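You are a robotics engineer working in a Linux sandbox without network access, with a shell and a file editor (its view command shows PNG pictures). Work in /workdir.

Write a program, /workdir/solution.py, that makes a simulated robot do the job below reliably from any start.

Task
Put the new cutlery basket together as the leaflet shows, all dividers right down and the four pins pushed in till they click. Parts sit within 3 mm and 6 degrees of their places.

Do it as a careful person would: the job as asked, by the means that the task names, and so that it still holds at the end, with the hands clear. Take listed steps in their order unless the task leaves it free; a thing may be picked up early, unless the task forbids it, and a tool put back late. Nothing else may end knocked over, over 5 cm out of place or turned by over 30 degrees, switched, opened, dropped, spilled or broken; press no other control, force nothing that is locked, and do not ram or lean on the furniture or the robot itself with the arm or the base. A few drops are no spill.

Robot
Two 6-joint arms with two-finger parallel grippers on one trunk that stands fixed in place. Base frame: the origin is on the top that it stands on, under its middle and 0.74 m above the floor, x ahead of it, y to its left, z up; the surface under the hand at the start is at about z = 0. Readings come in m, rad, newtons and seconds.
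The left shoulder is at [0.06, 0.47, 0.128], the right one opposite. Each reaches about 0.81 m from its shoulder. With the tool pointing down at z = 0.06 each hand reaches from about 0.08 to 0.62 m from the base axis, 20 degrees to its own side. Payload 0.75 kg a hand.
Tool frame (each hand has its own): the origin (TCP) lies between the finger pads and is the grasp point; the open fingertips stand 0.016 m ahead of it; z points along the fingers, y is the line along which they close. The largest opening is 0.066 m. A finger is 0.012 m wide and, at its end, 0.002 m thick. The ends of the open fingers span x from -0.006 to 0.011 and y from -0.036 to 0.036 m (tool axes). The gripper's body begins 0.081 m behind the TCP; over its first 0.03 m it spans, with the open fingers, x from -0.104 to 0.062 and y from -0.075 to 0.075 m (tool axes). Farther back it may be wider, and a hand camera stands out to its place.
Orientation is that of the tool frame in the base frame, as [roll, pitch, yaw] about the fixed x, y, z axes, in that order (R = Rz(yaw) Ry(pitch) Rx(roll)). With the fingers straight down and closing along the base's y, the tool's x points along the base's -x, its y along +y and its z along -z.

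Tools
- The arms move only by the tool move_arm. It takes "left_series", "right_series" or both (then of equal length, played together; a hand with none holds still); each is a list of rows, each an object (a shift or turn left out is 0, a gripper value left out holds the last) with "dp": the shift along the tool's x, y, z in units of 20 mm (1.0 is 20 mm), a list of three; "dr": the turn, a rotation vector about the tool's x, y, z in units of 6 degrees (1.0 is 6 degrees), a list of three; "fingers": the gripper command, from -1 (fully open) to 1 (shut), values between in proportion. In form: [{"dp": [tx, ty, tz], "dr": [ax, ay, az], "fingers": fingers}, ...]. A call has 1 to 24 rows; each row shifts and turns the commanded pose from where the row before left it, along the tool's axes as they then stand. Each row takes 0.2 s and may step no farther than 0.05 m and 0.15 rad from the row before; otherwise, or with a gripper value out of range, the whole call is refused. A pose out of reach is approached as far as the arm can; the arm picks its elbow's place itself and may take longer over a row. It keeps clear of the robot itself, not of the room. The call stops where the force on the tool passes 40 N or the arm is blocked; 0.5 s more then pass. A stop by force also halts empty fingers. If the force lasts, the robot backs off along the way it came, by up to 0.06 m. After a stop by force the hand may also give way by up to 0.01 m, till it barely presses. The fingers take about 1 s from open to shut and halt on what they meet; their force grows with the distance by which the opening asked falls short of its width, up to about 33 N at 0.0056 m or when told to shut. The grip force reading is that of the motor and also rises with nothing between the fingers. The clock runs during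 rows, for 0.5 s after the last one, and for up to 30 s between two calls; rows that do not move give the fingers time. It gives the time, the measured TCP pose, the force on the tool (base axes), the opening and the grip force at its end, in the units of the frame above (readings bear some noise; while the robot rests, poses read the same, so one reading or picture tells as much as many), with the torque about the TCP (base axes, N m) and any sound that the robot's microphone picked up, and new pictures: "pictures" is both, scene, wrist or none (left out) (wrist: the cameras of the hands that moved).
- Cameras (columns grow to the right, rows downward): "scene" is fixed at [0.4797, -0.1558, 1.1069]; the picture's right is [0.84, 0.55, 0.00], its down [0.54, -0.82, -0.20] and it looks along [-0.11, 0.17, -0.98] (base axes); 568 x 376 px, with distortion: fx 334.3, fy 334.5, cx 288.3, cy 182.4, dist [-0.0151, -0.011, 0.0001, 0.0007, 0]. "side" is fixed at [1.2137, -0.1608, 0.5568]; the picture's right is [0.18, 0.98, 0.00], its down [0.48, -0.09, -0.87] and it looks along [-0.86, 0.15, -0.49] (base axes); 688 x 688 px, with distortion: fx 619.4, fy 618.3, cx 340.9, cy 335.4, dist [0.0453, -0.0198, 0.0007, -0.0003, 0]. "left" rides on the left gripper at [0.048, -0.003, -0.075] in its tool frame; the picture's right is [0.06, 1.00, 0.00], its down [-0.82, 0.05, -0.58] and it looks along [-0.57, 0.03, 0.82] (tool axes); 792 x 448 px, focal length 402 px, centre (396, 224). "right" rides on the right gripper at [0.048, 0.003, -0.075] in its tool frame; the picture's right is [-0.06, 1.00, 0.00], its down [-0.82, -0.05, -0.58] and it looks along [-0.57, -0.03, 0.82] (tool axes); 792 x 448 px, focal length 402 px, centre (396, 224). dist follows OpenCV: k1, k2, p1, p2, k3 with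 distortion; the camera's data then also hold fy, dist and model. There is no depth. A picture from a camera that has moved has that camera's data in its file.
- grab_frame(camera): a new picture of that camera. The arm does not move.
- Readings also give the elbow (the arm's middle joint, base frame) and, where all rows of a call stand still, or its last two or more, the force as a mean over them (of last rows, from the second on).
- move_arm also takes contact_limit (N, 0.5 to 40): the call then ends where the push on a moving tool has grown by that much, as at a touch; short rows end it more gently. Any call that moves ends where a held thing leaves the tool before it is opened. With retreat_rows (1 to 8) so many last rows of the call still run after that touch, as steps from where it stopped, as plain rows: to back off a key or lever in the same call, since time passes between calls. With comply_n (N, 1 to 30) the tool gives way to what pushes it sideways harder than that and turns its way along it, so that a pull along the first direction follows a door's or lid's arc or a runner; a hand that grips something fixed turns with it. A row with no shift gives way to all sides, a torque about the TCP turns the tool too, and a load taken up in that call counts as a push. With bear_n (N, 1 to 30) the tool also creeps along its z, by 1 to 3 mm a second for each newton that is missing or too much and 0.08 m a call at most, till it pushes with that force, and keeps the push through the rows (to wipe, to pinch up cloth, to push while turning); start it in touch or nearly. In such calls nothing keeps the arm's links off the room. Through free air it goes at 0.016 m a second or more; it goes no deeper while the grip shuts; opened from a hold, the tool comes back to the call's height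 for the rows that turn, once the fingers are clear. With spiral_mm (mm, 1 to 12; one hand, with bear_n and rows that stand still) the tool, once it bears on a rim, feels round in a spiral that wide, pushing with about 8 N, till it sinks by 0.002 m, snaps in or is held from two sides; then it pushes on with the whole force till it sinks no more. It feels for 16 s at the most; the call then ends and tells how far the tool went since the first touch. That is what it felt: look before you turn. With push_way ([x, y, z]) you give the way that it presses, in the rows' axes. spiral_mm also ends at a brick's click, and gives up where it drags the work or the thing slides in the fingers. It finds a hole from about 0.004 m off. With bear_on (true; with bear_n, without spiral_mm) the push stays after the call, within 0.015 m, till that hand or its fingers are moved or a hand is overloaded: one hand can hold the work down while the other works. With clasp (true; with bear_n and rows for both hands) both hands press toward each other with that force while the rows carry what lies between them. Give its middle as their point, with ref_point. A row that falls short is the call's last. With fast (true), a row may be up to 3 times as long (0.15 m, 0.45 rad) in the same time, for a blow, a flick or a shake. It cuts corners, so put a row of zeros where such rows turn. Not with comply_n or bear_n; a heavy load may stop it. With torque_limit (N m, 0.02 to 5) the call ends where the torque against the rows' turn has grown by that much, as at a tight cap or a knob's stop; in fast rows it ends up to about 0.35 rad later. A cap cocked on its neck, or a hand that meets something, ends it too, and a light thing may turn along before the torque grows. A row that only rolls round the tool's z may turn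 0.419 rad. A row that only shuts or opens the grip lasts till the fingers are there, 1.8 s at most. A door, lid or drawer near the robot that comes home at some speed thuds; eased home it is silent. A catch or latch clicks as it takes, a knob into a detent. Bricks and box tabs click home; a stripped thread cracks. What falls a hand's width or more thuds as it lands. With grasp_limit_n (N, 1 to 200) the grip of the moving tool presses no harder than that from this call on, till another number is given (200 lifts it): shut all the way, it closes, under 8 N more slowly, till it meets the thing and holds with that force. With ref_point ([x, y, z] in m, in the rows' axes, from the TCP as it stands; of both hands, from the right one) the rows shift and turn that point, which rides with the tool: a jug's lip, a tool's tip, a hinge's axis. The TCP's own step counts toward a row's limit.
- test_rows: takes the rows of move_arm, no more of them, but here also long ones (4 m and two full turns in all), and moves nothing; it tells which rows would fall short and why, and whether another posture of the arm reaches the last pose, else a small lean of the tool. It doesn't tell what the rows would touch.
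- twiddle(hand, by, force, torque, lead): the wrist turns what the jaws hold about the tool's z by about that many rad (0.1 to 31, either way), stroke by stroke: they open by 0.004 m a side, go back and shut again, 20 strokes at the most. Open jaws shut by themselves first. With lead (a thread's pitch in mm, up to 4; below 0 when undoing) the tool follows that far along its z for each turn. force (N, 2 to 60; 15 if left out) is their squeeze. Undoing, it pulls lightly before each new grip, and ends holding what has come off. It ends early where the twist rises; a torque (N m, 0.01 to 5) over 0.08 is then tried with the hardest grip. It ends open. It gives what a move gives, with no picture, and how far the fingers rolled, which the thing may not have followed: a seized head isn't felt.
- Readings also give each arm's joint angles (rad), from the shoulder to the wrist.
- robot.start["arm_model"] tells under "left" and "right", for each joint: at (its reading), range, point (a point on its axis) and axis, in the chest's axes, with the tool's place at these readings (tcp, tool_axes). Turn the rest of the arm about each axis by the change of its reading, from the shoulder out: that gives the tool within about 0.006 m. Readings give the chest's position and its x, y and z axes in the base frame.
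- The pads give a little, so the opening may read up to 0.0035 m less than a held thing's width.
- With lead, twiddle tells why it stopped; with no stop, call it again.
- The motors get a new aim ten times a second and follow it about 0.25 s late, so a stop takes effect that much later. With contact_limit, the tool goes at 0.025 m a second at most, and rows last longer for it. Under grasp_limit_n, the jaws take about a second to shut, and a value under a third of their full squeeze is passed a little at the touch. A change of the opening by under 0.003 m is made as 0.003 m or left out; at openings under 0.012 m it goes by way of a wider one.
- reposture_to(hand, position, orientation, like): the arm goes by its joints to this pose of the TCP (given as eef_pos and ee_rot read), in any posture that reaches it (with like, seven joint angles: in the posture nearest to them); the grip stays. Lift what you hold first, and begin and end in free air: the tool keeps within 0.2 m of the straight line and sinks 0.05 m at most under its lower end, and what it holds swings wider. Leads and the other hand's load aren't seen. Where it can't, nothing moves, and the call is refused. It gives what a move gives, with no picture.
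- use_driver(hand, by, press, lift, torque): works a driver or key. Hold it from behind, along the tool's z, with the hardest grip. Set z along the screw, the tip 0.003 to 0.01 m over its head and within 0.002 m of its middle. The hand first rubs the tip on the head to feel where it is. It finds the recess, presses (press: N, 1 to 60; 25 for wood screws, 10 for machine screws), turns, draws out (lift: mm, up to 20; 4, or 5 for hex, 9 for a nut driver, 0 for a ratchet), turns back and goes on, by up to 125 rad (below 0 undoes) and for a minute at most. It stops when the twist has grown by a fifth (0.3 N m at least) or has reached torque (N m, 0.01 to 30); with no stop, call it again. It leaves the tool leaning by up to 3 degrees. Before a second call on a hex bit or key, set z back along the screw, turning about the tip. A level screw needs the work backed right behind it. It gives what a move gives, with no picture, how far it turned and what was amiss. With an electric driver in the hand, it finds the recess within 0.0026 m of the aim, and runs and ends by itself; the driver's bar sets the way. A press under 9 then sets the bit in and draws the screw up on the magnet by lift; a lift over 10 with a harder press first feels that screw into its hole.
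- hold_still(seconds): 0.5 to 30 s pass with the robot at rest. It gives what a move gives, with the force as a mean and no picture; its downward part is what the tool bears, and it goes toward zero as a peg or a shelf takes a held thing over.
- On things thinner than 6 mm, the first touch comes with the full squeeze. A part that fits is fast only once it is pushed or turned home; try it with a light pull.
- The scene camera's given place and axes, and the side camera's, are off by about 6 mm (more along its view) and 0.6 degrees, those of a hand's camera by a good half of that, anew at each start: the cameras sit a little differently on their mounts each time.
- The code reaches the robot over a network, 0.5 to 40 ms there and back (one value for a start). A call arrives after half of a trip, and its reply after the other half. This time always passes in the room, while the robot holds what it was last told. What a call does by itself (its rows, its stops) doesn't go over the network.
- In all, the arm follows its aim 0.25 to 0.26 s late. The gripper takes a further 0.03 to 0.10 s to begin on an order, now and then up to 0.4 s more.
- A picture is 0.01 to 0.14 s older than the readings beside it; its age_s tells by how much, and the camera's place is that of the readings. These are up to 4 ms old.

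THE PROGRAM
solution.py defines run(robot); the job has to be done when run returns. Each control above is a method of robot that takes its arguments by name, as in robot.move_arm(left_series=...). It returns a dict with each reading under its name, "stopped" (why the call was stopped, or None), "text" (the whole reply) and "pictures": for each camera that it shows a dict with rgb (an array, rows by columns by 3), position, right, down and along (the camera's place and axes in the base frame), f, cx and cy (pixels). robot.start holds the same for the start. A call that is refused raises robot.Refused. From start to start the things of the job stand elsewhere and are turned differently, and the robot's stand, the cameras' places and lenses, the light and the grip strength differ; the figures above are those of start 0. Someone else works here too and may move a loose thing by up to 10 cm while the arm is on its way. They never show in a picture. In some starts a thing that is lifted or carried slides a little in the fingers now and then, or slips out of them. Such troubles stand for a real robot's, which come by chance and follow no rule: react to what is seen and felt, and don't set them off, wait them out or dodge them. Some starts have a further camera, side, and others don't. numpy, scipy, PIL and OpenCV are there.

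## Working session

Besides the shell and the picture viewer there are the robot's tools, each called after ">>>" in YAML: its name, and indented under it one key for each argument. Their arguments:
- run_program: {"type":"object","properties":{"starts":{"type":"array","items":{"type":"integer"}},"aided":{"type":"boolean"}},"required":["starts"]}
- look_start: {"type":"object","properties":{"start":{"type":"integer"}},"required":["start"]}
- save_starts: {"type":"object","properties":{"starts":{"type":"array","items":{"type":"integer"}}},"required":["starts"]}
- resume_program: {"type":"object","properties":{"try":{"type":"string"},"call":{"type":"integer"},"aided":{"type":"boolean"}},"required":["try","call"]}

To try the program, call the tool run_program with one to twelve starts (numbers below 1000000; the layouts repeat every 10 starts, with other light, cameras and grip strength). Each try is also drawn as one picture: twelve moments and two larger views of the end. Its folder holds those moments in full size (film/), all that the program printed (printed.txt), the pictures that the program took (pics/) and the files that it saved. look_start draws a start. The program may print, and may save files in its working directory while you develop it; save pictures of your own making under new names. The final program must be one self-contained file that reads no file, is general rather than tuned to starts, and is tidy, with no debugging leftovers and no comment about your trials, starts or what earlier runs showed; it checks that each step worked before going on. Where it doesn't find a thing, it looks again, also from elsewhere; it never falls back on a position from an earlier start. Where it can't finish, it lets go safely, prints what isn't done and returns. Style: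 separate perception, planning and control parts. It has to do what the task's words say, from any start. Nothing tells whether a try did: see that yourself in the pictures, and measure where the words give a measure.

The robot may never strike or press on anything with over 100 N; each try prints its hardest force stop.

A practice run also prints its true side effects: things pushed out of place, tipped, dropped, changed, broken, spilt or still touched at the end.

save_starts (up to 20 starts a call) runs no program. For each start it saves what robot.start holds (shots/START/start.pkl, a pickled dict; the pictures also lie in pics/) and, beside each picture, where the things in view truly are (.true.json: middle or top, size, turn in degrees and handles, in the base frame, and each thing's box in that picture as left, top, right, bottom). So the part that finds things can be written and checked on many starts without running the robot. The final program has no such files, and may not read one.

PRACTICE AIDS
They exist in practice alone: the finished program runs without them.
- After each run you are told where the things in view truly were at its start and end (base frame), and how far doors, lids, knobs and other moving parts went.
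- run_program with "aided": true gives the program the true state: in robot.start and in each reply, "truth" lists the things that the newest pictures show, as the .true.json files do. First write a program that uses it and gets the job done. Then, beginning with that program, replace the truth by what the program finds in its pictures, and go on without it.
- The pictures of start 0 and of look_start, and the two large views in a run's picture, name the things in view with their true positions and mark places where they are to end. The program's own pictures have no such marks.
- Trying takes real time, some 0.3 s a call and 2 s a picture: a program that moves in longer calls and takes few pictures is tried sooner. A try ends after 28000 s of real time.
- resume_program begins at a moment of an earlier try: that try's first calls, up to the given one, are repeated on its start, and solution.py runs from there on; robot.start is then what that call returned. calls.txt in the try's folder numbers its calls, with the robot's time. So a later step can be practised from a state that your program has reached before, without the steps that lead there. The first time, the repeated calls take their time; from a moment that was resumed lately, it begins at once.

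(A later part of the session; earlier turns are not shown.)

```bash
cd /workdir && ls dev dev/src && wc -l dev/src/*.py
```

```text
dev:
b1.py
b2.py
b3.py
b4.py
b5.py
base0.py
base1.py
build.py
e2.py
e3.py
e4.py
geo.py
kin0.py
lib.py
src
t1.py
t2.py

dev/src:
00_head.py
05_dev.py
10_models.py
20_belief.py
22_view.py
24_tracker.py
26_search.py
   73 dev/src/00_head.py
   10 dev/src/05_dev.py
  163 dev/src/10_models.py
  193 dev/src/20_belief.py
  287 dev/src/22_view.py
   86 dev/src/24_tracker.py
  129 dev/src/26_search.py
  941 total
```

```bash
cd /workdir && cat dev/src/00_head.py dev/src/05_dev.py dev/src/10_models.py
```

```text
"""Puts the cutlery basket together: long dividers, short dividers, corner posts, rim, locking pins.

Lengths are in mm and angles in rad; poses are 4 x 4 matrices in the robot's base frame.
The file has five parts: models, perception, planning, control and the job itself.
"""
import itertools

import cv2
import numpy as np
from scipy.spatial import cKDTree
from scipy.spatial.transform import Rotation

HANDS = ("left", "right")
OTHER = {"left": "right", "right": "left"}
DEG = np.pi / 180
X, Y, Z = np.eye(3)


class Trouble(Exception):
    """A step could not be done."""


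def rot(turn):
    return cv2.Rodrigues(np.asarray(turn, float))[0]


def pose(shift=(0, 0, 0), turn=(0, 0, 0)):
    """A pose from a shift and a rotation vector or matrix."""
    out = np.eye(4)
    out[:3, :3] = turn if np.ndim(turn) == 2 else rot(turn)
    out[:3, 3] = shift
    return out


def log(frame):
    """The shift and the rotation vector of a pose."""
    return np.r_[frame[:3, 3], Rotation.from_matrix(frame[:3, :3]).as_rotvec()]


def inv(frame):
    return pose(-frame[:3, 3] @ frame[:3, :3], frame[:3, :3].T)


def carry(frame, points):
    return np.asarray(points, float) @ frame[:3, :3].T + frame[:3, 3]


def raised(frame, height):
    return pose(height * Z) @ frame


def adjoint(frame):
    """Maps a small motion (shift, turn) in a frame's own axes to its parent's."""
    out = np.zeros((6, 6))
    out[:3, :3] = out[3:, 3:] = frame[:3, :3]
    out[:3, 3:] = np.cross(frame[:3, 3], frame[:3, :3].T).T
    return out


def unit(vectors):
    return vectors / (np.linalg.norm(vectors, axis=-1, keepdims=True) + 1e-12)


def ramp(values, zero, one):
    return np.clip((values - zero) / (one - zero), 0, 1)


def heading(vector):
    return np.arctan2(vector[1], vector[0])


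def wrap(angle):
    return (angle + np.pi) % (2 * np.pi) - np.pi
import pickle, os, sys, time, traceback
np.set_printoptions(precision=1, suppress=True, linewidth=200)
BF = pose((350, -46, 12), 135 * DEG * Z)
NOTES = []
def note(*words):
    NOTES.append(" ".join(str(w) for w in words))
    if os.environ.get("LOUD"): print(NOTES[-1])
def where(T):
    l = log(inv(BF) @ T)
    return "(%.0f,%.0f,%.0f|%.0f)" % (l[0], l[1], l[2] + 12, l[5] / DEG)
# ======================================================================================
# Models: the parts of the kit and the robot's arms
# ======================================================================================

def box(x, y, z):
    """A solid from three (low, high) spans: middle, half sizes and a flag for round."""
    spans = np.array([x, y, z], float)
    return np.r_[spans.mean(1), np.ptp(spans, axis=1) / 2, 0]


def cylinder(x, y, radius, z):
    return np.array([x, y, np.mean(z), radius, radius, np.ptp(z) / 2, 1])


def distances(local, solids):
    """Signed distances of points (solid, point, xyz), each in its solid's own frame."""
    half, is_round = solids[:, None, 3:6], solids[:, None, 6] > 0
    over = np.abs(local) - half
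    over[..., 0] = np.where(is_round, np.hypot(local[..., 0], local[..., 1]) - half[..., 0], over[..., 0])
    over[..., 1] = np.where(is_round, -1e3, over[..., 1])
    return np.linalg.norm(np.maximum(over, 0), axis=-1) + np.minimum(over.max(-1), 0)


class Shape:
    """A rigid thing made of boxes and upright cylinders, with sample points along its edges."""

    def __init__(self, name, colour, solids, spacing):
        self.name, self.colour, self.solids = name, colour, np.array(solids)
        self.half = (np.abs(self.solids[:, :3]) + self.solids[:, 3:6]).max(0)
        self.is_round = bool(self.solids[:, 6].all())
        samples = np.concatenate([self._edge_samples(solid, spacing) for solid in self.solids])
        for face in (2, 3):
            beside = samples[:, 0] + 0.3 * samples[:, face]
            samples = samples[distances(beside - self.solids[:, None, :3], self.solids).min(0) > 0.1]
        self.points, self.tangents, self.face_a, self.face_b = samples.transpose(1, 0, 2)

    @staticmethod
    def _edge_samples(solid, spacing):
        """Rows of point, tangent and the normals of the two faces that meet there."""
        if solid[6]:
            angles = np.arange(40) * np.pi / 20
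            corners = np.c_[np.cos(angles), np.sin(angles), 0 * angles] * solid[3] * 1.001
        else:
            corners = np.array([[1, 1, 0], [-1, 1, 0], [-1, -1, 0], [1, -1, 0]]) * solid[3:6]
        sides = np.roll(corners, -1, axis=0) - corners
        normals = unit(np.cross(sides, Z))
        up = solid[5] * Z
        rows = []
        for k, corner in enumerate(corners + solid[:3]):
            for start, span, face_a, face_b in ((corner + up, sides[k], Z, normals[k]),
                                                (corner - up, sides[k], -Z, normals[k]),
                                                (corner - up, 2 * up, normals[k - 1], normals[k])):
                count = max(1, round(np.linalg.norm(span) / (spacing if face_a[2] else min(spacing, 2.5))))
                rows += [(start + span * (i + 0.5) / count, unit(span), face_a, face_b) for i in range(count)]
        return np.array(rows)


def divider(name, colour, half_length, cuts, cut_side):
    """A plate 4 mm thick and 50 mm high with half-height cuts in its upper (1) or lower (-1) edge."""
    ends = [-half_length, *[cut + side for cut in cuts for side in (-2.5, 2.5)], half_length]
    teeth = [box(ends[i:i + 2], (-2, 2), (0, 25 * cut_side)) for i in range(0, len(ends), 2)]
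    return Shape(name, colour, [box((-half_length, half_length), (-2, 2), (0, -25 * cut_side)), *teeth], 4)


def frame_solids(thickness, radius, z, lift=0):
    """Four straight sides joined by four round corners, as the basket and its rim have."""
    x, y, t = *CORNERS[0], thickness / 2
    return ([box((-x, x), (s * y - t, s * y + t), (z[0] + lift, z[1])) for s in (-1, 1)]
            + [box((s * x - t, s * x + t), (-y, y), (z[0] + lift, z[1])) for s in (-1, 1)]
            + [cylinder(*corner, radius, z) for corner in CORNERS])


# The basket's own frame lies under its middle, with x along its long sides.
CORNERS = np.array([(135, 105), (-135, 105), (-135, -105), (135, -105)], float)
LONG_SLOTS, SHORT_SLOTS = (-51.5, 0, 51.5), (-66.5, 0, 66.5)
BOARD_TOP, FLOOR_TOP, WALL_TOP = 12, 5, 60
HOLE_PITCH = np.array([11.9, 11.85])
FLOOR_HOLES = np.array([(*(HOLE_PITCH * (i, j + 0.5)), FLOOR_TOP) for i in range(-10, 11) for j in range(-8, 8)])

BASKET = Shape("basket", "grey", frame_solids(4, 13.4, (0, WALL_TOP))
               + [box((-135, 135), (-105, 105), (0, FLOOR_TOP))], 4)
LONG = divider("long divider", "blue", 132, SHORT_SLOTS, 1)
SHORT = divider("short divider", "yellow", 102, LONG_SLOTS, -1)
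POST = Shape("post", "grey", [cylinder(0, 0, 9, (-25, 25))], 1.5)
RIM = Shape("rim", "green", frame_solids(6, 13.5, (-10, 10), 2), 5)
PIN = Shape("pin", "red", [cylinder(0, 0, 8.4, (42.3, 44)), cylinder(0, 0, 10, (32, 42.3)),
                           cylinder(0, 0, 3.8, (-44, 32))], 1.5)

# Things to keep clear of. The leaflet leans back from its lower edge, which lies along its x.
LEAFLET = Shape("leaflet", "grey", [box((-210, 210), (-2, 2), (0, 305))], 100)
LEAFLET_LEAN = pose(turn=-29.5 * DEG * X)
TRUNK = Shape("trunk", "grey", [cylinder(0, 0, 24, (0, 1000)), cylinder(0, 0, 50, (0, 110))], 1000)
PIN_HOLDER = Shape("holder", "wood", [cylinder(0, 0, 21, (-44, -12))], 100)


class Linkage:
    """The six joints of one arm: waist, shoulder, elbow, forearm roll, wrist pitch, wrist roll."""
    JOINTS = [0, 1, 3, 4, 5, 6]
    CRANK, UPPER, FORE, HAND = 59.6, 300, 300, 199.8

    def __init__(self, start, hand):
        model = start["arm_model"][hand]
        self.sense = np.sign(model["axis"][0][2])
        self.shoulder = 1000 * (np.array(start["chest position"]) + model["point"][1])
        self.limits = np.array(model["range"])[self.JOINTS]
        self.axes = [self.sense * Z, Y, Y, self.sense * Z, Y, self.sense * Z]
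        self.links = np.array([0 * Z, (self.CRANK, 0, self.UPPER), 0 * Z, self.FORE * Z, 0 * Z, self.HAND * Z])

    def forward(self, q):
        """The tool's pose, and a point and the axis of each joint."""
        turn, place, points, axes = np.eye(3), self.shoulder, [], []
        for angle, axis, link in zip(q, self.axes, self.links):
            points.append(place)
            axes.append(turn @ axis)
            turn = turn @ rot(angle * axis)
            place = place + turn @ link
        return pose(place, turn), np.array(points), np.array(axes)

    def jacobian(self, q, about):
        """How each joint shifts and turns a point that rides with the tool."""
        _, points, axes = self.forward(q)
        return np.vstack([np.cross(axes, about - points).T, axes.T])

    def inverse(self, tool):
        """The joint angles for a pose of the tool, elbow up, or None if it is out of reach."""
        wrist = tool[:3, 3] - self.HAND * tool[:3, 2] - self.shoulder
        upper, crank = np.hypot(self.CRANK, self.UPPER), np.arctan2(self.CRANK, self.UPPER)
        cosine = (wrist @ wrist - upper ** 2 - self.FORE ** 2) / (2 * upper * self.FORE)
        if abs(cosine) >= 1:
            return None
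        bend, waist = np.arccos(cosine), heading(wrist)
        shoulder = (np.arctan2(np.hypot(*wrist[:2]), wrist[2]) - crank
                    - np.arctan2(self.FORE * np.sin(bend), upper + self.FORE * cosine))
        rest = (rot(waist * Z) @ rot((shoulder + bend + crank) * Y)).T @ tool[:3, :3]
        roll, pitch, spin = heading(rest[:2, 2]), np.arccos(np.clip(rest[2, 2], -1, 1)), heading(rest[2] * (-1, 1, 0))
        return np.array([waist * self.sense, shoulder, bend + crank, roll * self.sense, pitch, spin * self.sense])

    def weight_torques(self, q):
        """The torque (N m) that the arm's own weight puts on each joint."""
        tool, points, axes = self.forward(q)
        torques = np.zeros(6)
        for middle, mass, joints in (((points[1] + points[2]) / 2, 0.8, 2), ((points[2] + points[4]) / 2, 0.7, 3),
                                     (0.6 * points[4] + 0.4 * tool[:3, 3], 0.9, 6)):
            lever = (middle - points[:joints]) / 1000
            torques[:joints] += 9.81 * mass * (lever[:, 0] * axes[:joints, 1] - lever[:, 1] * axes[:joints, 0])
        return torques


FINGERTIP = 16


def block(x, y, z):
    return np.array(list(itertools.product(x, y, z)), float)


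def finger_hulls(gap):
    """Corner points of the convex pieces of both fingers, in the tool's frame."""
    blade = np.vstack([block((-4.5, 6), (-0.3, 2), [17.5]), block((-20, 26), (-0.3, 43), [-81])])
    root = block((-25, 31), (5, 50), (-81, -51))
    return [(piece + Y * gap / 2) * (1, side, 1) for side in (-1, 1) for piece in (blade, root)]


GRIPPER_HULLS = [block((-30, 30), (-78, 78), (-78, -125)), block((-104, 62), (-28, 28), (-72, -135))]
```

```bash
cd /workdir && cat dev/src/20_belief.py dev/src/22_view.py
```

```text
# ======================================================================================
# Perception: what the cameras show, and a filter that holds where everything is
# ======================================================================================

class Part:
    """One thing of the kit. Its parent is None (it stands by itself), a hand or the basket."""

    def __init__(self, shape):
        self.shape, self.parent = shape, None


class Belief:
    """A Kalman filter over the poses of the parts and the errors of both arms and their cameras."""
    PLAY = np.array([1.5, 1.5, 1.5, 2.5, 2.0, 2.5]) * 1e-3

    def __init__(self, start):
        self.links = {hand: Linkage(start, hand) for hand in HANDS}
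        self.values, self.slots, self.cov = {}, {}, np.zeros((0, 0))
        self.parts, self.q, self.gap, self.mount = [], {}, {}, {}
        for hand in HANDS:
            self._add((hand, "offset"), np.zeros(6), [0.015, 0.025, 0.025, 0.06, 0.06, 0.06])
            self._add((hand, "give"), np.zeros(6), [0.003] * 6)
            self._add((hand, "lash"), np.zeros(6), [0.005] * 6)
            self._add((hand, "play"), np.zeros(6), self.PLAY)
            self._add((hand, "eye"), np.eye(4), [2.5] * 3 + [0.006] * 3)
            self.mount[hand] = inv(read_tool(start, hand)) @ read_camera(start["pictures"][hand])
        self.read(start)

    def _add(self, key, value, sigma):
        size = len(self.cov)
        self.values[key], self.slots[key] = value, slice(size, size + 6)
        self.cov = np.pad(self.cov, (0, 6))
        self.cov[size:, size:] = np.diag(np.square(sigma))

    def add_part(self, shape, frame, sigma):
        part = Part(shape)
        self._add(part, frame, sigma)
        self.parts.append(part)
        return part

    def remove_part(self, part):
        self.parts.remove(part)

    def read(self, reply):
        """Takes over new readings. The play of a joint that has moved is unknown again."""
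        for hand in HANDS:
            q = self.links[hand].inverse(read_tool(reply, hand))
            if q is None:
                q = np.array(reply[hand + "_joint angles"])[Linkage.JOINTS]
            travel = np.maximum(np.abs(q - self.q.get(hand, q)) - 0.0008, 0)
            keep, slot = np.exp(-travel / 0.02), self.slots[hand, "play"]
            self.values[hand, "play"] = self.values[hand, "play"] * keep
            self.cov[slot] *= keep[:, None]
            self.cov[:, slot] *= keep
            self.cov[slot, slot] += np.diag(self.PLAY ** 2 * (1 - keep ** 2) + 0.0002 ** 2 * (travel.max() > 0))
            slot = self.slots[hand, "offset"]
            self.cov[slot, slot] += np.diag(0.001 ** 2 * travel)
            self.q[hand], self.gap[hand] = q, 1000 * reply[hand + "_finger_gap"]

    def joint_errors(self, hand, q):
        """How far the joints truly stand from a reading, and how that depends on the filter's state."""
        load = self.links[hand].weight_torques(q)
        factors = {"offset": np.ones(6), "give": load, "lash": np.tanh(load / 0.1), "play": np.ones(6)}
        return sum(self.values[hand, name] * factor for name, factor in factors.items()), factors

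    def angles(self, hand):
        return self.q[hand] + self.joint_errors(hand, self.q[hand])[0]

    def held(self, hand):
        return next((part for part in self.parts if part.parent == hand), None)

    def locate(self, what):
        """The pose of a part, a hand's tool or a (hand, "eye"), and its derivative by the state."""
        slope = np.zeros((6, len(self.cov)))
        if what is None:
            return np.eye(4), slope
        if what in HANDS:
            errors, factors = self.joint_errors(what, self.q[what])
            twists = self.links[what].jacobian(self.q[what] + errors, np.zeros(3))
            for name, factor in factors.items():
                slope[:, self.slots[what, name]] = twists * factor
            return self.links[what].forward(self.q[what] + errors)[0], slope
        if isinstance(what, Part):
            frame, slope = self.locate(what.parent)
        else:
            frame, slope = self.locate(what[0])
            frame = frame @ self.mount[what[0]]
        frame = frame @ self.values[what]
        slope[:, self.slots[what]] += adjoint(frame)
        return frame, slope

    def pose(self, what):
        return self.locate(what)[0]

    def relative(self, what, reference):
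        """The pose of one thing in the frame of another, and its derivative in its own axes."""
        (frame, slope), (base, base_slope) = self.locate(what), self.locate(reference)
        return inv(base) @ frame, adjoint(inv(frame)) @ (slope - base_slope)

    def doubt(self, what, reference):
        slope = self.relative(what, reference)[1]
        return slope @ self.cov @ slope.T

    def shifted(self, values, change):
        return {key: value @ pose(*change[self.slots[key]].reshape(2, 3)) if value.ndim == 2
                else value + change[self.slots[key]] for key, value in values.items()}

    def update(self, what, reference, measure, rounds):
        """Iterated update from evidence on a relative pose; tells whether the evidence was taken.

        measure(round, pose, prior mean, prior covariance) gives the information matrix and vector
        on a small motion of that pose, or None to leave everything as it was.
        """
        prior, change = self.values, np.zeros(len(self.cov))
        for number in range(rounds):
            frame, slope = self.relative(what, reference)
            spread = self.cov @ slope.T
            evidence = measure(number, frame, -slope @ change, slope @ spread)
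            if evidence is None:
                self.values = prior
                return False
            matrix, vector = evidence
            gain = spread @ np.linalg.inv(np.eye(6) + matrix @ slope @ spread)
            change = gain @ (vector + matrix @ slope @ change)
            self.values = self.shifted(prior, change)
        self.cov = self.cov - gain @ matrix @ spread.T
        self.cov = (self.cov + self.cov.T) / 2
        return True

    def constrain(self, what, reference, frame, sigma):
        """Takes as evidence that a relative pose is as given, within sigma along and about its own axes."""
        matrix = np.diag(1 / np.square(sigma))
        self.update(what, reference, lambda _, now, *prior: (matrix, matrix @ log(inv(now) @ frame)), 2)

    def loosen(self, part, sigma, axes=None):
        """Allows that a part has shifted along and turned about its own axes, or those of a hand."""
        spread = adjoint(self.relative(axes or part, part)[0]) * sigma
        self.cov[self.slots[part], self.slots[part]] += spread @ spread.T

    def attach(self, part, parent):
        """From now on the part moves with this parent."""
        self.values[part], slope = self.relative(part, parent)
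        part.parent = parent
        self.cov[self.slots[part]] = slope @ self.cov
        self.cov[:, self.slots[part]] = self.cov @ slope.T

    def reset(self, part, parent, frame, sigma):
        """Forgets where a part was and puts it at a pose in its parent's frame."""
        slot = self.slots[part]
        self.values[part], part.parent = frame, parent
        self.cov[slot] = self.cov[:, slot] = 0
        self.cov[slot, slot] = np.diag(np.square(sigma))


def read_tool(reply, hand):
    turn = Rotation.from_euler("xyz", reply[hand + "_ee_rot"]).as_matrix()
    return pose(1000 * np.array(reply[hand + "_eef_pos"]), turn)


def read_camera(picture):
    axes = np.array([picture["right"], picture["down"], picture["along"]]).T
    return pose(1000 * np.array(picture["position"]), Rotation.from_matrix(axes).as_matrix())


class Solids:
    """The solids of some parts at given poses, for casting rays and measuring distances."""

    def __init__(self, placed):
        self.owners = [part for part, _ in placed]
        self.solids = np.concatenate([part.shape.solids for part, _ in placed])
        self.owner = np.concatenate([[k] * len(part.shape.solids) for k, part in enumerate(self.owners)])
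        self.turns = np.array([frame[:3, :3] for _, frame in placed])[self.owner]
        self.middles = np.concatenate([carry(frame, part.shape.solids[:, :3]) for part, frame in placed])

    def distances(self, points):
        return distances((points - self.middles[:, None]) @ self.turns, self.solids)

    def cast(self, origin, rays):
        """How far each ray goes (in its own lengths) and the number of the part that it meets, or -1."""
        start = (origin - self.middles[:, None]) @ self.turns
        way = rays @ self.turns + 1e-9
        half, is_round = self.solids[:, None, 3:6], self.solids[:, 6] > 0
        enter, leave = (-np.sign(way) * half - start) / way, (np.sign(way) * half - start) / way
        flat_start, flat_way = start[is_round, :, :2], way[is_round, :, :2]
        square = (flat_way ** 2).sum(-1)
        nearest = -(flat_start * flat_way).sum(-1) / square
        chord = nearest ** 2 - ((flat_start ** 2).sum(-1) - half[is_round, :, 0] ** 2) / square
        chord = np.sign(chord) * np.sqrt(np.abs(chord))
        enter[is_round, :, 0], leave[is_round, :, 0] = nearest - chord, nearest + chord
        enter, leave = enter.max(-1), leave.min(-1)
        enter[(enter > leave) | (enter < 0)] = np.inf
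        length = enter.min(0)
        return length, np.where(np.isfinite(length), self.owner[enter.argmin(0)], -1)
TINTS = {"blue": (-1, 0, 1), "yellow": (-1.2, 2.2, -1), "green": (-0.6, 1.2, -0.6), "red": (1, -1.6, 0.6)}


def tint(rgb, colour):
    """How strongly white-balanced pixels lean to a colour; wood and grey give about 0, the kit's parts over 0.15."""
    total = rgb.sum(-1) + 25
    if colour == "grey":
        return (0.3 - np.ptp(rgb, axis=-1) / total * 1.2) * ramp(total, 90, 150)
    if colour == "red":
        return rgb @ np.float32(TINTS[colour]) / total * (rgb[..., 0] > rgb[..., 2]) - 0.03
    return rgb @ np.float32(TINTS[colour]) / total


def colour_share(rgb, colour):
    """How surely white-balanced pixels have a colour, from 0 to 1."""
    red, green, blue = np.moveaxis(rgb / (rgb.sum(-1, keepdims=True) + 25), -1, 0)
    if colour == "wood":
        return ramp(red - blue, 0.08, 0.14) * ramp(red - green, 0.28, 0.2) * ramp(red - green, 0, 0.04)
    if colour == "yellow":
        return ramp(tint(rgb, colour), 0.06, 0.12) * (red > green)
    return ramp(tint(rgb, colour), *{"blue": (0.12, 0.22), "green": (0.08, 0.16)}.get(colour, (0.12, 0.2)))


class View:
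    """One picture, white-balanced, with its camera's pose and a mask of what the robot's arms hide."""

    def __init__(self, picture, hand=None):
        self.hand, self.frame = hand, read_camera(picture)
        self.focus, self.centre = picture["f"], np.array([picture["cx"], picture["cy"]])
        rgb = np.asarray(picture["rgb"], np.float32)
        if picture.get("dist") is not None:
            lens, plain = ([[self.focus, 0, self.centre[0]], [0, fy, self.centre[1]], [0, 0, 1]]
                           for fy in (picture.get("fy", self.focus), self.focus))
            rgb = cv2.undistort(rgb, np.array(lens), np.array(picture["dist"], float), None, np.array(plain))
        pixels = rgb[::4, ::4].reshape(-1, 3)
        neutral = pixels[(np.ptp(pixels, axis=1) < 0.25 * pixels.max(1)) & (pixels.max(1) > 45)]
        if len(neutral) > 200:
            rgb = rgb / np.median(neutral / neutral.mean(1, keepdims=True), axis=0)
        self.rgb = cv2.GaussianBlur(rgb.astype(np.float32), (0, 0), 0.6)
        self.free = np.ones(rgb.shape[:2], np.uint8)
        self._spots = None

    def pixels(self, points):
        """Where points in the camera's frame lie in the picture."""
        return points[..., :2] / np.maximum(points[..., 2:], 1) * self.focus + self.centre

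    def rays(self, pixels):
        return np.concatenate([(pixels - self.centre) / self.focus, np.ones(pixels.shape[:-1] + (1,))], axis=-1)

    @staticmethod
    def sample(image, pixels):
        pixels = np.clip(pixels, -10, 5000).astype(np.float32)
        if pixels.ndim == 2:
            return View.sample(image, pixels[:, None])[:, 0]
        return cv2.remap(image, pixels[..., 0], pixels[..., 1], cv2.INTER_LINEAR)

    def shows(self, points):
        """Whether points in the camera's frame lie in the picture, clear of the arms."""
        return (points[..., 2] > 20) & (self.sample(self.free, self.pixels(points)) > 0)

    def hide(self, points):
        """Masks the convex hull of points in the camera's frame."""
        front, behind = points[points[:, 2] >= 8], points[points[:, 2] < 8]
        if len(front) < 3:
            return
        share = (front[:, None, 2:] - 8) / (front[:, None, 2:] - behind[:, 2:])
        cut = (front[:, None] + share * (behind - front[:, None])).reshape(-1, 3)
        hull = cv2.convexHull(np.round(self.pixels(np.vstack([front, cut]))).astype(np.int32))
        cv2.fillConvexPoly(self.free, hull, 0)

    def mask_arms(self, belief):
        to_camera = inv(self.frame)
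        self.free[:] = 1
        for hand in HANDS:
            tool = to_camera @ belief.pose(hand)
            for piece in finger_hulls(belief.gap[hand]):
                self.hide(carry(tool, piece))
            if hand != self.hand:
                for piece in GRIPPER_HULLS:
                    self.hide(carry(tool, piece))
                joints = carry(to_camera, belief.links[hand].forward(belief.q[hand])[1])
                cube = block(*[(-35, 35)] * 3)
                for a, b in ((joints[1], joints[2]), (joints[2], joints[4]), (joints[4], carry(tool, -110 * Z))):
                    self.hide(np.vstack([a + cube, b + cube]))
        self.free = cv2.erode(self.free, np.ones((7, 7), np.uint8), borderValue=0)

    def spots(self):
        """The middles of small dark spots, such as the holes in the basket's floor."""
        if self._spots is None:
            grey = self.rgb.mean(2)
            around = cv2.GaussianBlur(cv2.morphologyEx(grey, cv2.MORPH_CLOSE, np.ones((27, 27), np.uint8)), (0, 0), 2)
            dark = (grey < 0.62 * around) & (around > 30)
            _, _, stats, middles = cv2.connectedComponentsWithStats(dark.astype(np.uint8), connectivity=4)
            width, height, area = stats[:, 2:5].T
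            self._spots = middles[(area > 6) & (np.maximum(width, height) < 36) & (area > 0.42 * width * height)]
        return self._spots


CHOICES = 4


class Clues:
    """Measurements along lines in a picture: for each line a few places where its feature may lie.

    slopes: how a small motion of the part shifts the feature along the line (px);
    offsets, weights: the candidate places and their strengths; is_edge: an outline, not a hole.
    """

    def __init__(self, slopes, offsets, weights, is_edge):
        self.slopes, self.offsets, self.weights, self.is_edge = slopes, offsets, weights, is_edge

    @staticmethod
    def join(*clues):
        return Clues(*(np.concatenate([getattr(c, name) for c in clues])
                       for name in ("slopes", "offsets", "weights", "is_edge")))

    def agreement(self, motion, sigma):
        """For each line and candidate, how well it agrees with one or many motions of the part."""
        misses = self.offsets - (motion @ self.slopes.T)[..., None]
        return self.weights * np.exp(-0.5 * (misses / sigma) ** 2)

    def consensus(self, mean, cov, rng, tries=96):
        """The motion that most lines agree on, and whether it has no close rival.

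        Each try walks through lines at random, and each line that it takes narrows its prior.
        """
        usable = np.flatnonzero(self.weights.max(1) > 0.2)
        if len(usable) == 0:
            return mean, True
        motions, covs, each = np.tile(mean, (tries, 1)), np.tile(cov, (tries, 1, 1)), np.arange(tries)
        for _ in range(20):
            line = rng.choice(usable, tries)
            spread = np.einsum("hab,hb->ha", covs, self.slopes[line])
            variance = (spread * self.slopes[line]).sum(1) + 0.5
            misses = self.offsets[line] - (motions * self.slopes[line]).sum(1)[:, None]
            odds = self.weights[line] * np.exp(-0.5 * misses ** 2 / variance[:, None])
            choice = (odds * rng.random(odds.shape)).argmax(1)
            gain = spread / variance[:, None] * (odds[each, choice] > 0.01)[:, None]
            motions += gain * misses[each, choice][:, None]
            covs -= gain[:, :, None] * spread[:, None]
        surprise = np.einsum("ha,ab,hb->h", motions - mean, np.linalg.pinv(cov, 1e-12), motions - mean)
        score = self.agreement(motions, 1.0).max(2).mean(1) * min(len(self.slopes), 80) - 0.3 * surprise
        best = motions[score.argmax()]
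        elsewhere = (np.abs((motions - best) @ self.slopes.T) > 3).mean(1) > 0.4
        return best, not (elsewhere & (score > 0.85 * score.max())).any()

    def evidence(self, motion, mean, cov):
        """Refines a motion; gives the information matrix and vector, and each line's agreement."""
        lines = np.arange(len(self.slopes))
        for sigma in (1.5, 1.1, 0.8, 0.8):
            agreement = self.agreement(motion, sigma)
            choice = agreement.argmax(1)
            weight, offset = agreement[lines, choice], self.offsets[lines, choice]
            for group, noise, most in ((self.is_edge, 0.5, 30), (~self.is_edge, 0.3, 40)):
                weight[group] /= noise ** 2 * max(1, weight[group].sum() / most)
            slopes = np.c_[self.slopes, self.is_edge]
            matrix, vector = slopes.T @ (slopes * weight[:, None]), slopes.T @ (weight * offset)
            # All outlines of a part may lie a little too far in or out together.
            common = matrix[:6, 6] / (matrix[6, 6] + 1 / 0.4 ** 2)
            matrix, vector = matrix[:6, :6] - np.outer(common, matrix[6, :6]), vector[:6] - common * vector[6]
            motion = mean + cov @ np.linalg.solve(np.eye(6) + matrix @ cov, vector - matrix @ mean)
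        return matrix, vector, self.agreement(motion, 1.2).max(1)


def line_slopes(view, frame, points, normals):
    """How far a small motion of a part shifts its points along lines in the picture."""
    seen = carry(frame, points)
    push = np.c_[normals, -(normals * seen[:, :2]).sum(1) / seen[:, 2]] * (view.focus / seen[:, 2:]) @ frame[:3, :3]
    return np.c_[push, np.cross(points, push)]


def outline(view, part, frame, scene):
    """The edge points of a part that should show: points, pixels, outward directions, and which are creases.

    frame is the part's pose in the camera's frame, scene all solids in that frame. A crease is an
    edge of a top face that is seen against the part's own colour.
    """
    shape = part.shape
    to_eye = unit(inv(frame)[:3, 3] - shape.points)
    facing_a, facing_b = (to_eye * shape.face_a).sum(1), (to_eye * shape.face_b).sum(1)
    on_top = (shape.face_a[:, 2] > 0.5) & (shape.points[:, 2] > shape.half[2] - 0.5) & (facing_a > 0.2)
    on_top &= not shape.is_round
    chosen = (facing_a * facing_b < 0) | on_top
    if shape is BASKET:
        chosen &= shape.points[:, 2] > WALL_TOP / 2
    if shape is PIN and part.parent is None:
        chosen &= shape.points[:, 2] > -8  # the rest stands in its holder
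    chosen &= view.shows(carry(frame, shape.points))
    points, on_top = shape.points[chosen], on_top[chosen]
    if not len(points):
        return points, np.zeros((0, 2)), np.zeros((0, 2)), on_top
    outward = shape.face_b[chosen] + shape.face_a[chosen] * ~on_top[:, None]
    seen = carry(frame, points)
    pixels = view.pixels(seen)
    along = view.pixels(carry(frame, points + shape.tangents[chosen])) - pixels
    normals = unit(along[:, ::-1] * (1, -1))
    across = ((view.pixels(carry(frame, points + outward)) - pixels) * normals).sum(1)
    normals *= np.sign(across)[:, None]
    depth, owner = scene.cast(np.zeros(3), view.rays(np.vstack([pixels + step * normals for step in (-2.5, 3)])))
    (depth_in, depth_out), (owner_in, owner_out) = depth.reshape(2, -1), owner.reshape(2, -1)
    crease = np.array([other.shape.colour for other in scene.owners] + [""])[owner_out] == shape.colour
    good = (owner_in == scene.owners.index(part)) & (depth_in > seen[:, 2] - 12)
    good &= np.linalg.norm(along, axis=1) > 0.35 * view.focus / seen[:, 2]
    good &= depth_out > seen[:, 2] - 1.5
    good &= ~crease | (on_top & (np.abs(across) > 0.7)) | (shape is POST)
    return points[good], pixels[good], normals[good], crease[good]


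def edge_clues(view, part, frame, scene, cov):
    """Looks for a part's edges on either side of where they are expected."""
    points, pixels, normals, crease = outline(view, part, frame, scene)
    if not len(points):
        return Clues(np.zeros((0, 6)), np.zeros((0, CHOICES)), np.zeros((0, CHOICES)), np.zeros(0, bool))
    slopes = line_slopes(view, frame, points, normals)
    reach = np.minimum(3 + 3 * np.sqrt(np.einsum("na,ab,nb->n", slopes, cov, slopes)), 60)
    steps = np.arange(-np.ceil(reach.max()) - 3, np.ceil(reach.max()) + 3.1, 0.5)
    path = pixels[:, None] + steps[:, None] * normals[:, None]
    profile, free = view.sample(view.rgb, path), view.sample(view.free, path)
    change = np.linalg.norm(profile[:, 7:-3] - profile[:, 3:-7], axis=2)
    before, peak, after = change[:, :-2], change[:, 1:-1], change[:, 2:]
    inner, outer, steps = profile[:, 2:-10], profile[:, 10:-2], steps[6:-6]
    inside, outside = (tint(side, part.shape.colour) for side in (inner, outer))
    brighter = ramp(inner.sum(2) / (outer.sum(2) + 1), 1, 1.1)
    stands_out = ramp(inside - outside, 0.01, 0.06)
    if part.shape.colour == "grey":
        weights = ramp(inside, 0.08, 0.16) * np.maximum(np.maximum(stands_out, brighter), 0.4)
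    else:
        weights = ramp(inside, 0, 0.06) * np.where(crease[:, None], brighter, np.maximum(stands_out, 0.5 * brighter))
    weights *= ramp(peak / (inner.sum(2) + 30), 0.012, 0.05) * (peak >= 0.6 * cv2.dilate(peak, np.ones((1, 9), np.uint8)))
    weights *= (peak >= before) & (peak > after) & (np.abs(steps) < reach[:, None]) & (free[:, 6:-6] > 0)
    offsets = steps + 0.25 * np.clip((before - after) / (before - 2 * peak + after - 1e-6), -2, 2)
    best = np.argsort(-weights * np.sqrt(peak), axis=1)[:, :CHOICES]
    return Clues(slopes, np.take_along_axis(offsets, best, 1), np.take_along_axis(weights, best, 1),
                 np.ones(len(points), bool))


def open_holes(view, frame, scene):
    """The holes of the basket's floor that should show whole, and large enough to be found."""
    seen = carry(frame, FLOOR_HOLES)
    size = (view.focus * 5 / np.maximum(seen[:, 2], 1)) ** 2 * np.abs(unit(seen) @ frame[:3, 2])
    holes = FLOOR_HOLES[view.shows(seen) & (size > 14)]
    if not len(holes):
        return holes
    corners = carry(frame, holes[:, None] + 3.5 * np.array([X + Y, X - Y, Y - X, -X - Y]))
    clear = scene.cast(np.zeros(3), corners.reshape(-1, 3))[0].reshape(-1, 4) > 0.995
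    return holes[(clear & view.shows(corners)).all(1)]


def hole_clues(view, frame, scene):
    """Pairs the holes in the basket's floor with the nearest dark spots."""
    holes, spots = open_holes(view, frame, scene), view.spots()
    if len(spots) < CHOICES or not len(holes):
        holes, offsets = holes[:0], np.zeros((0, CHOICES, 2))
    else:
        pixels = view.pixels(carry(frame, holes))
        offsets = spots[cKDTree(spots).query(pixels, CHOICES)[1]] - pixels[:, None]
    weights = np.linalg.norm(offsets, axis=2)
    weights = ramp(weights, 2 * weights[:, :1] + 6, weights[:, :1] + 2)
    return Clues.join(*(Clues(line_slopes(view, frame, holes, np.tile(normal, (len(holes), 1))), offsets @ normal,
                              weights, np.zeros(len(holes), bool)) for normal in np.eye(2)))


def hole_pattern(view, frame):
    """Grows the grid of floor holes from a seed; gives their pixels and places, true up to whole pitches."""
    spots = view.spots()
    if len(spots) < 30:
        return None
    eye = inv(frame)
    rays = view.rays(spots) @ eye[:3, :3].T
    cells = (eye[:3, 3] + rays * (FLOOR_TOP - eye[2, 3]) / rays[:, 2:])[:, :2] / HOLE_PITCH
    tree = cKDTree(cells)
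    neighbours = sum(tree.query(cells + step)[0] < 0.3 for step in itertools.product((-1, 0, 1), repeat=2))
    best = None
    for seed in np.argsort(-neighbours + 0.01 * np.linalg.norm(cells, axis=1))[:6]:
        grid = cells - cells[seed]
        for radius, slack in ((1.5, 0.3), (2.5, 0.3), (4, 0.15), (6, 0.15), (9, 0.15), (14, 0.15), (22, 0.1), (22, 0.08)):
            whole = np.round(grid)
            member = (np.linalg.norm(grid - whole, axis=1) < slack) & (np.abs(whole).max(1) < radius)
            mapping = cv2.findHomography(spots[member], whole[member])[0] if member.sum() >= 6 else None
            if mapping is None:
                break
            grid = cv2.perspectiveTransform(spots[None], mapping)[0]
        else:
            if member.sum() >= 30 and (best is None or member.sum() > len(best[0])):
                places = (whole[member] + np.round(cells[seed] - (0, 0.5)) + (0, 0.5)) * HOLE_PITCH
                best = spots[member], np.c_[places, np.full(len(places), FLOOR_TOP)]
    return best
```

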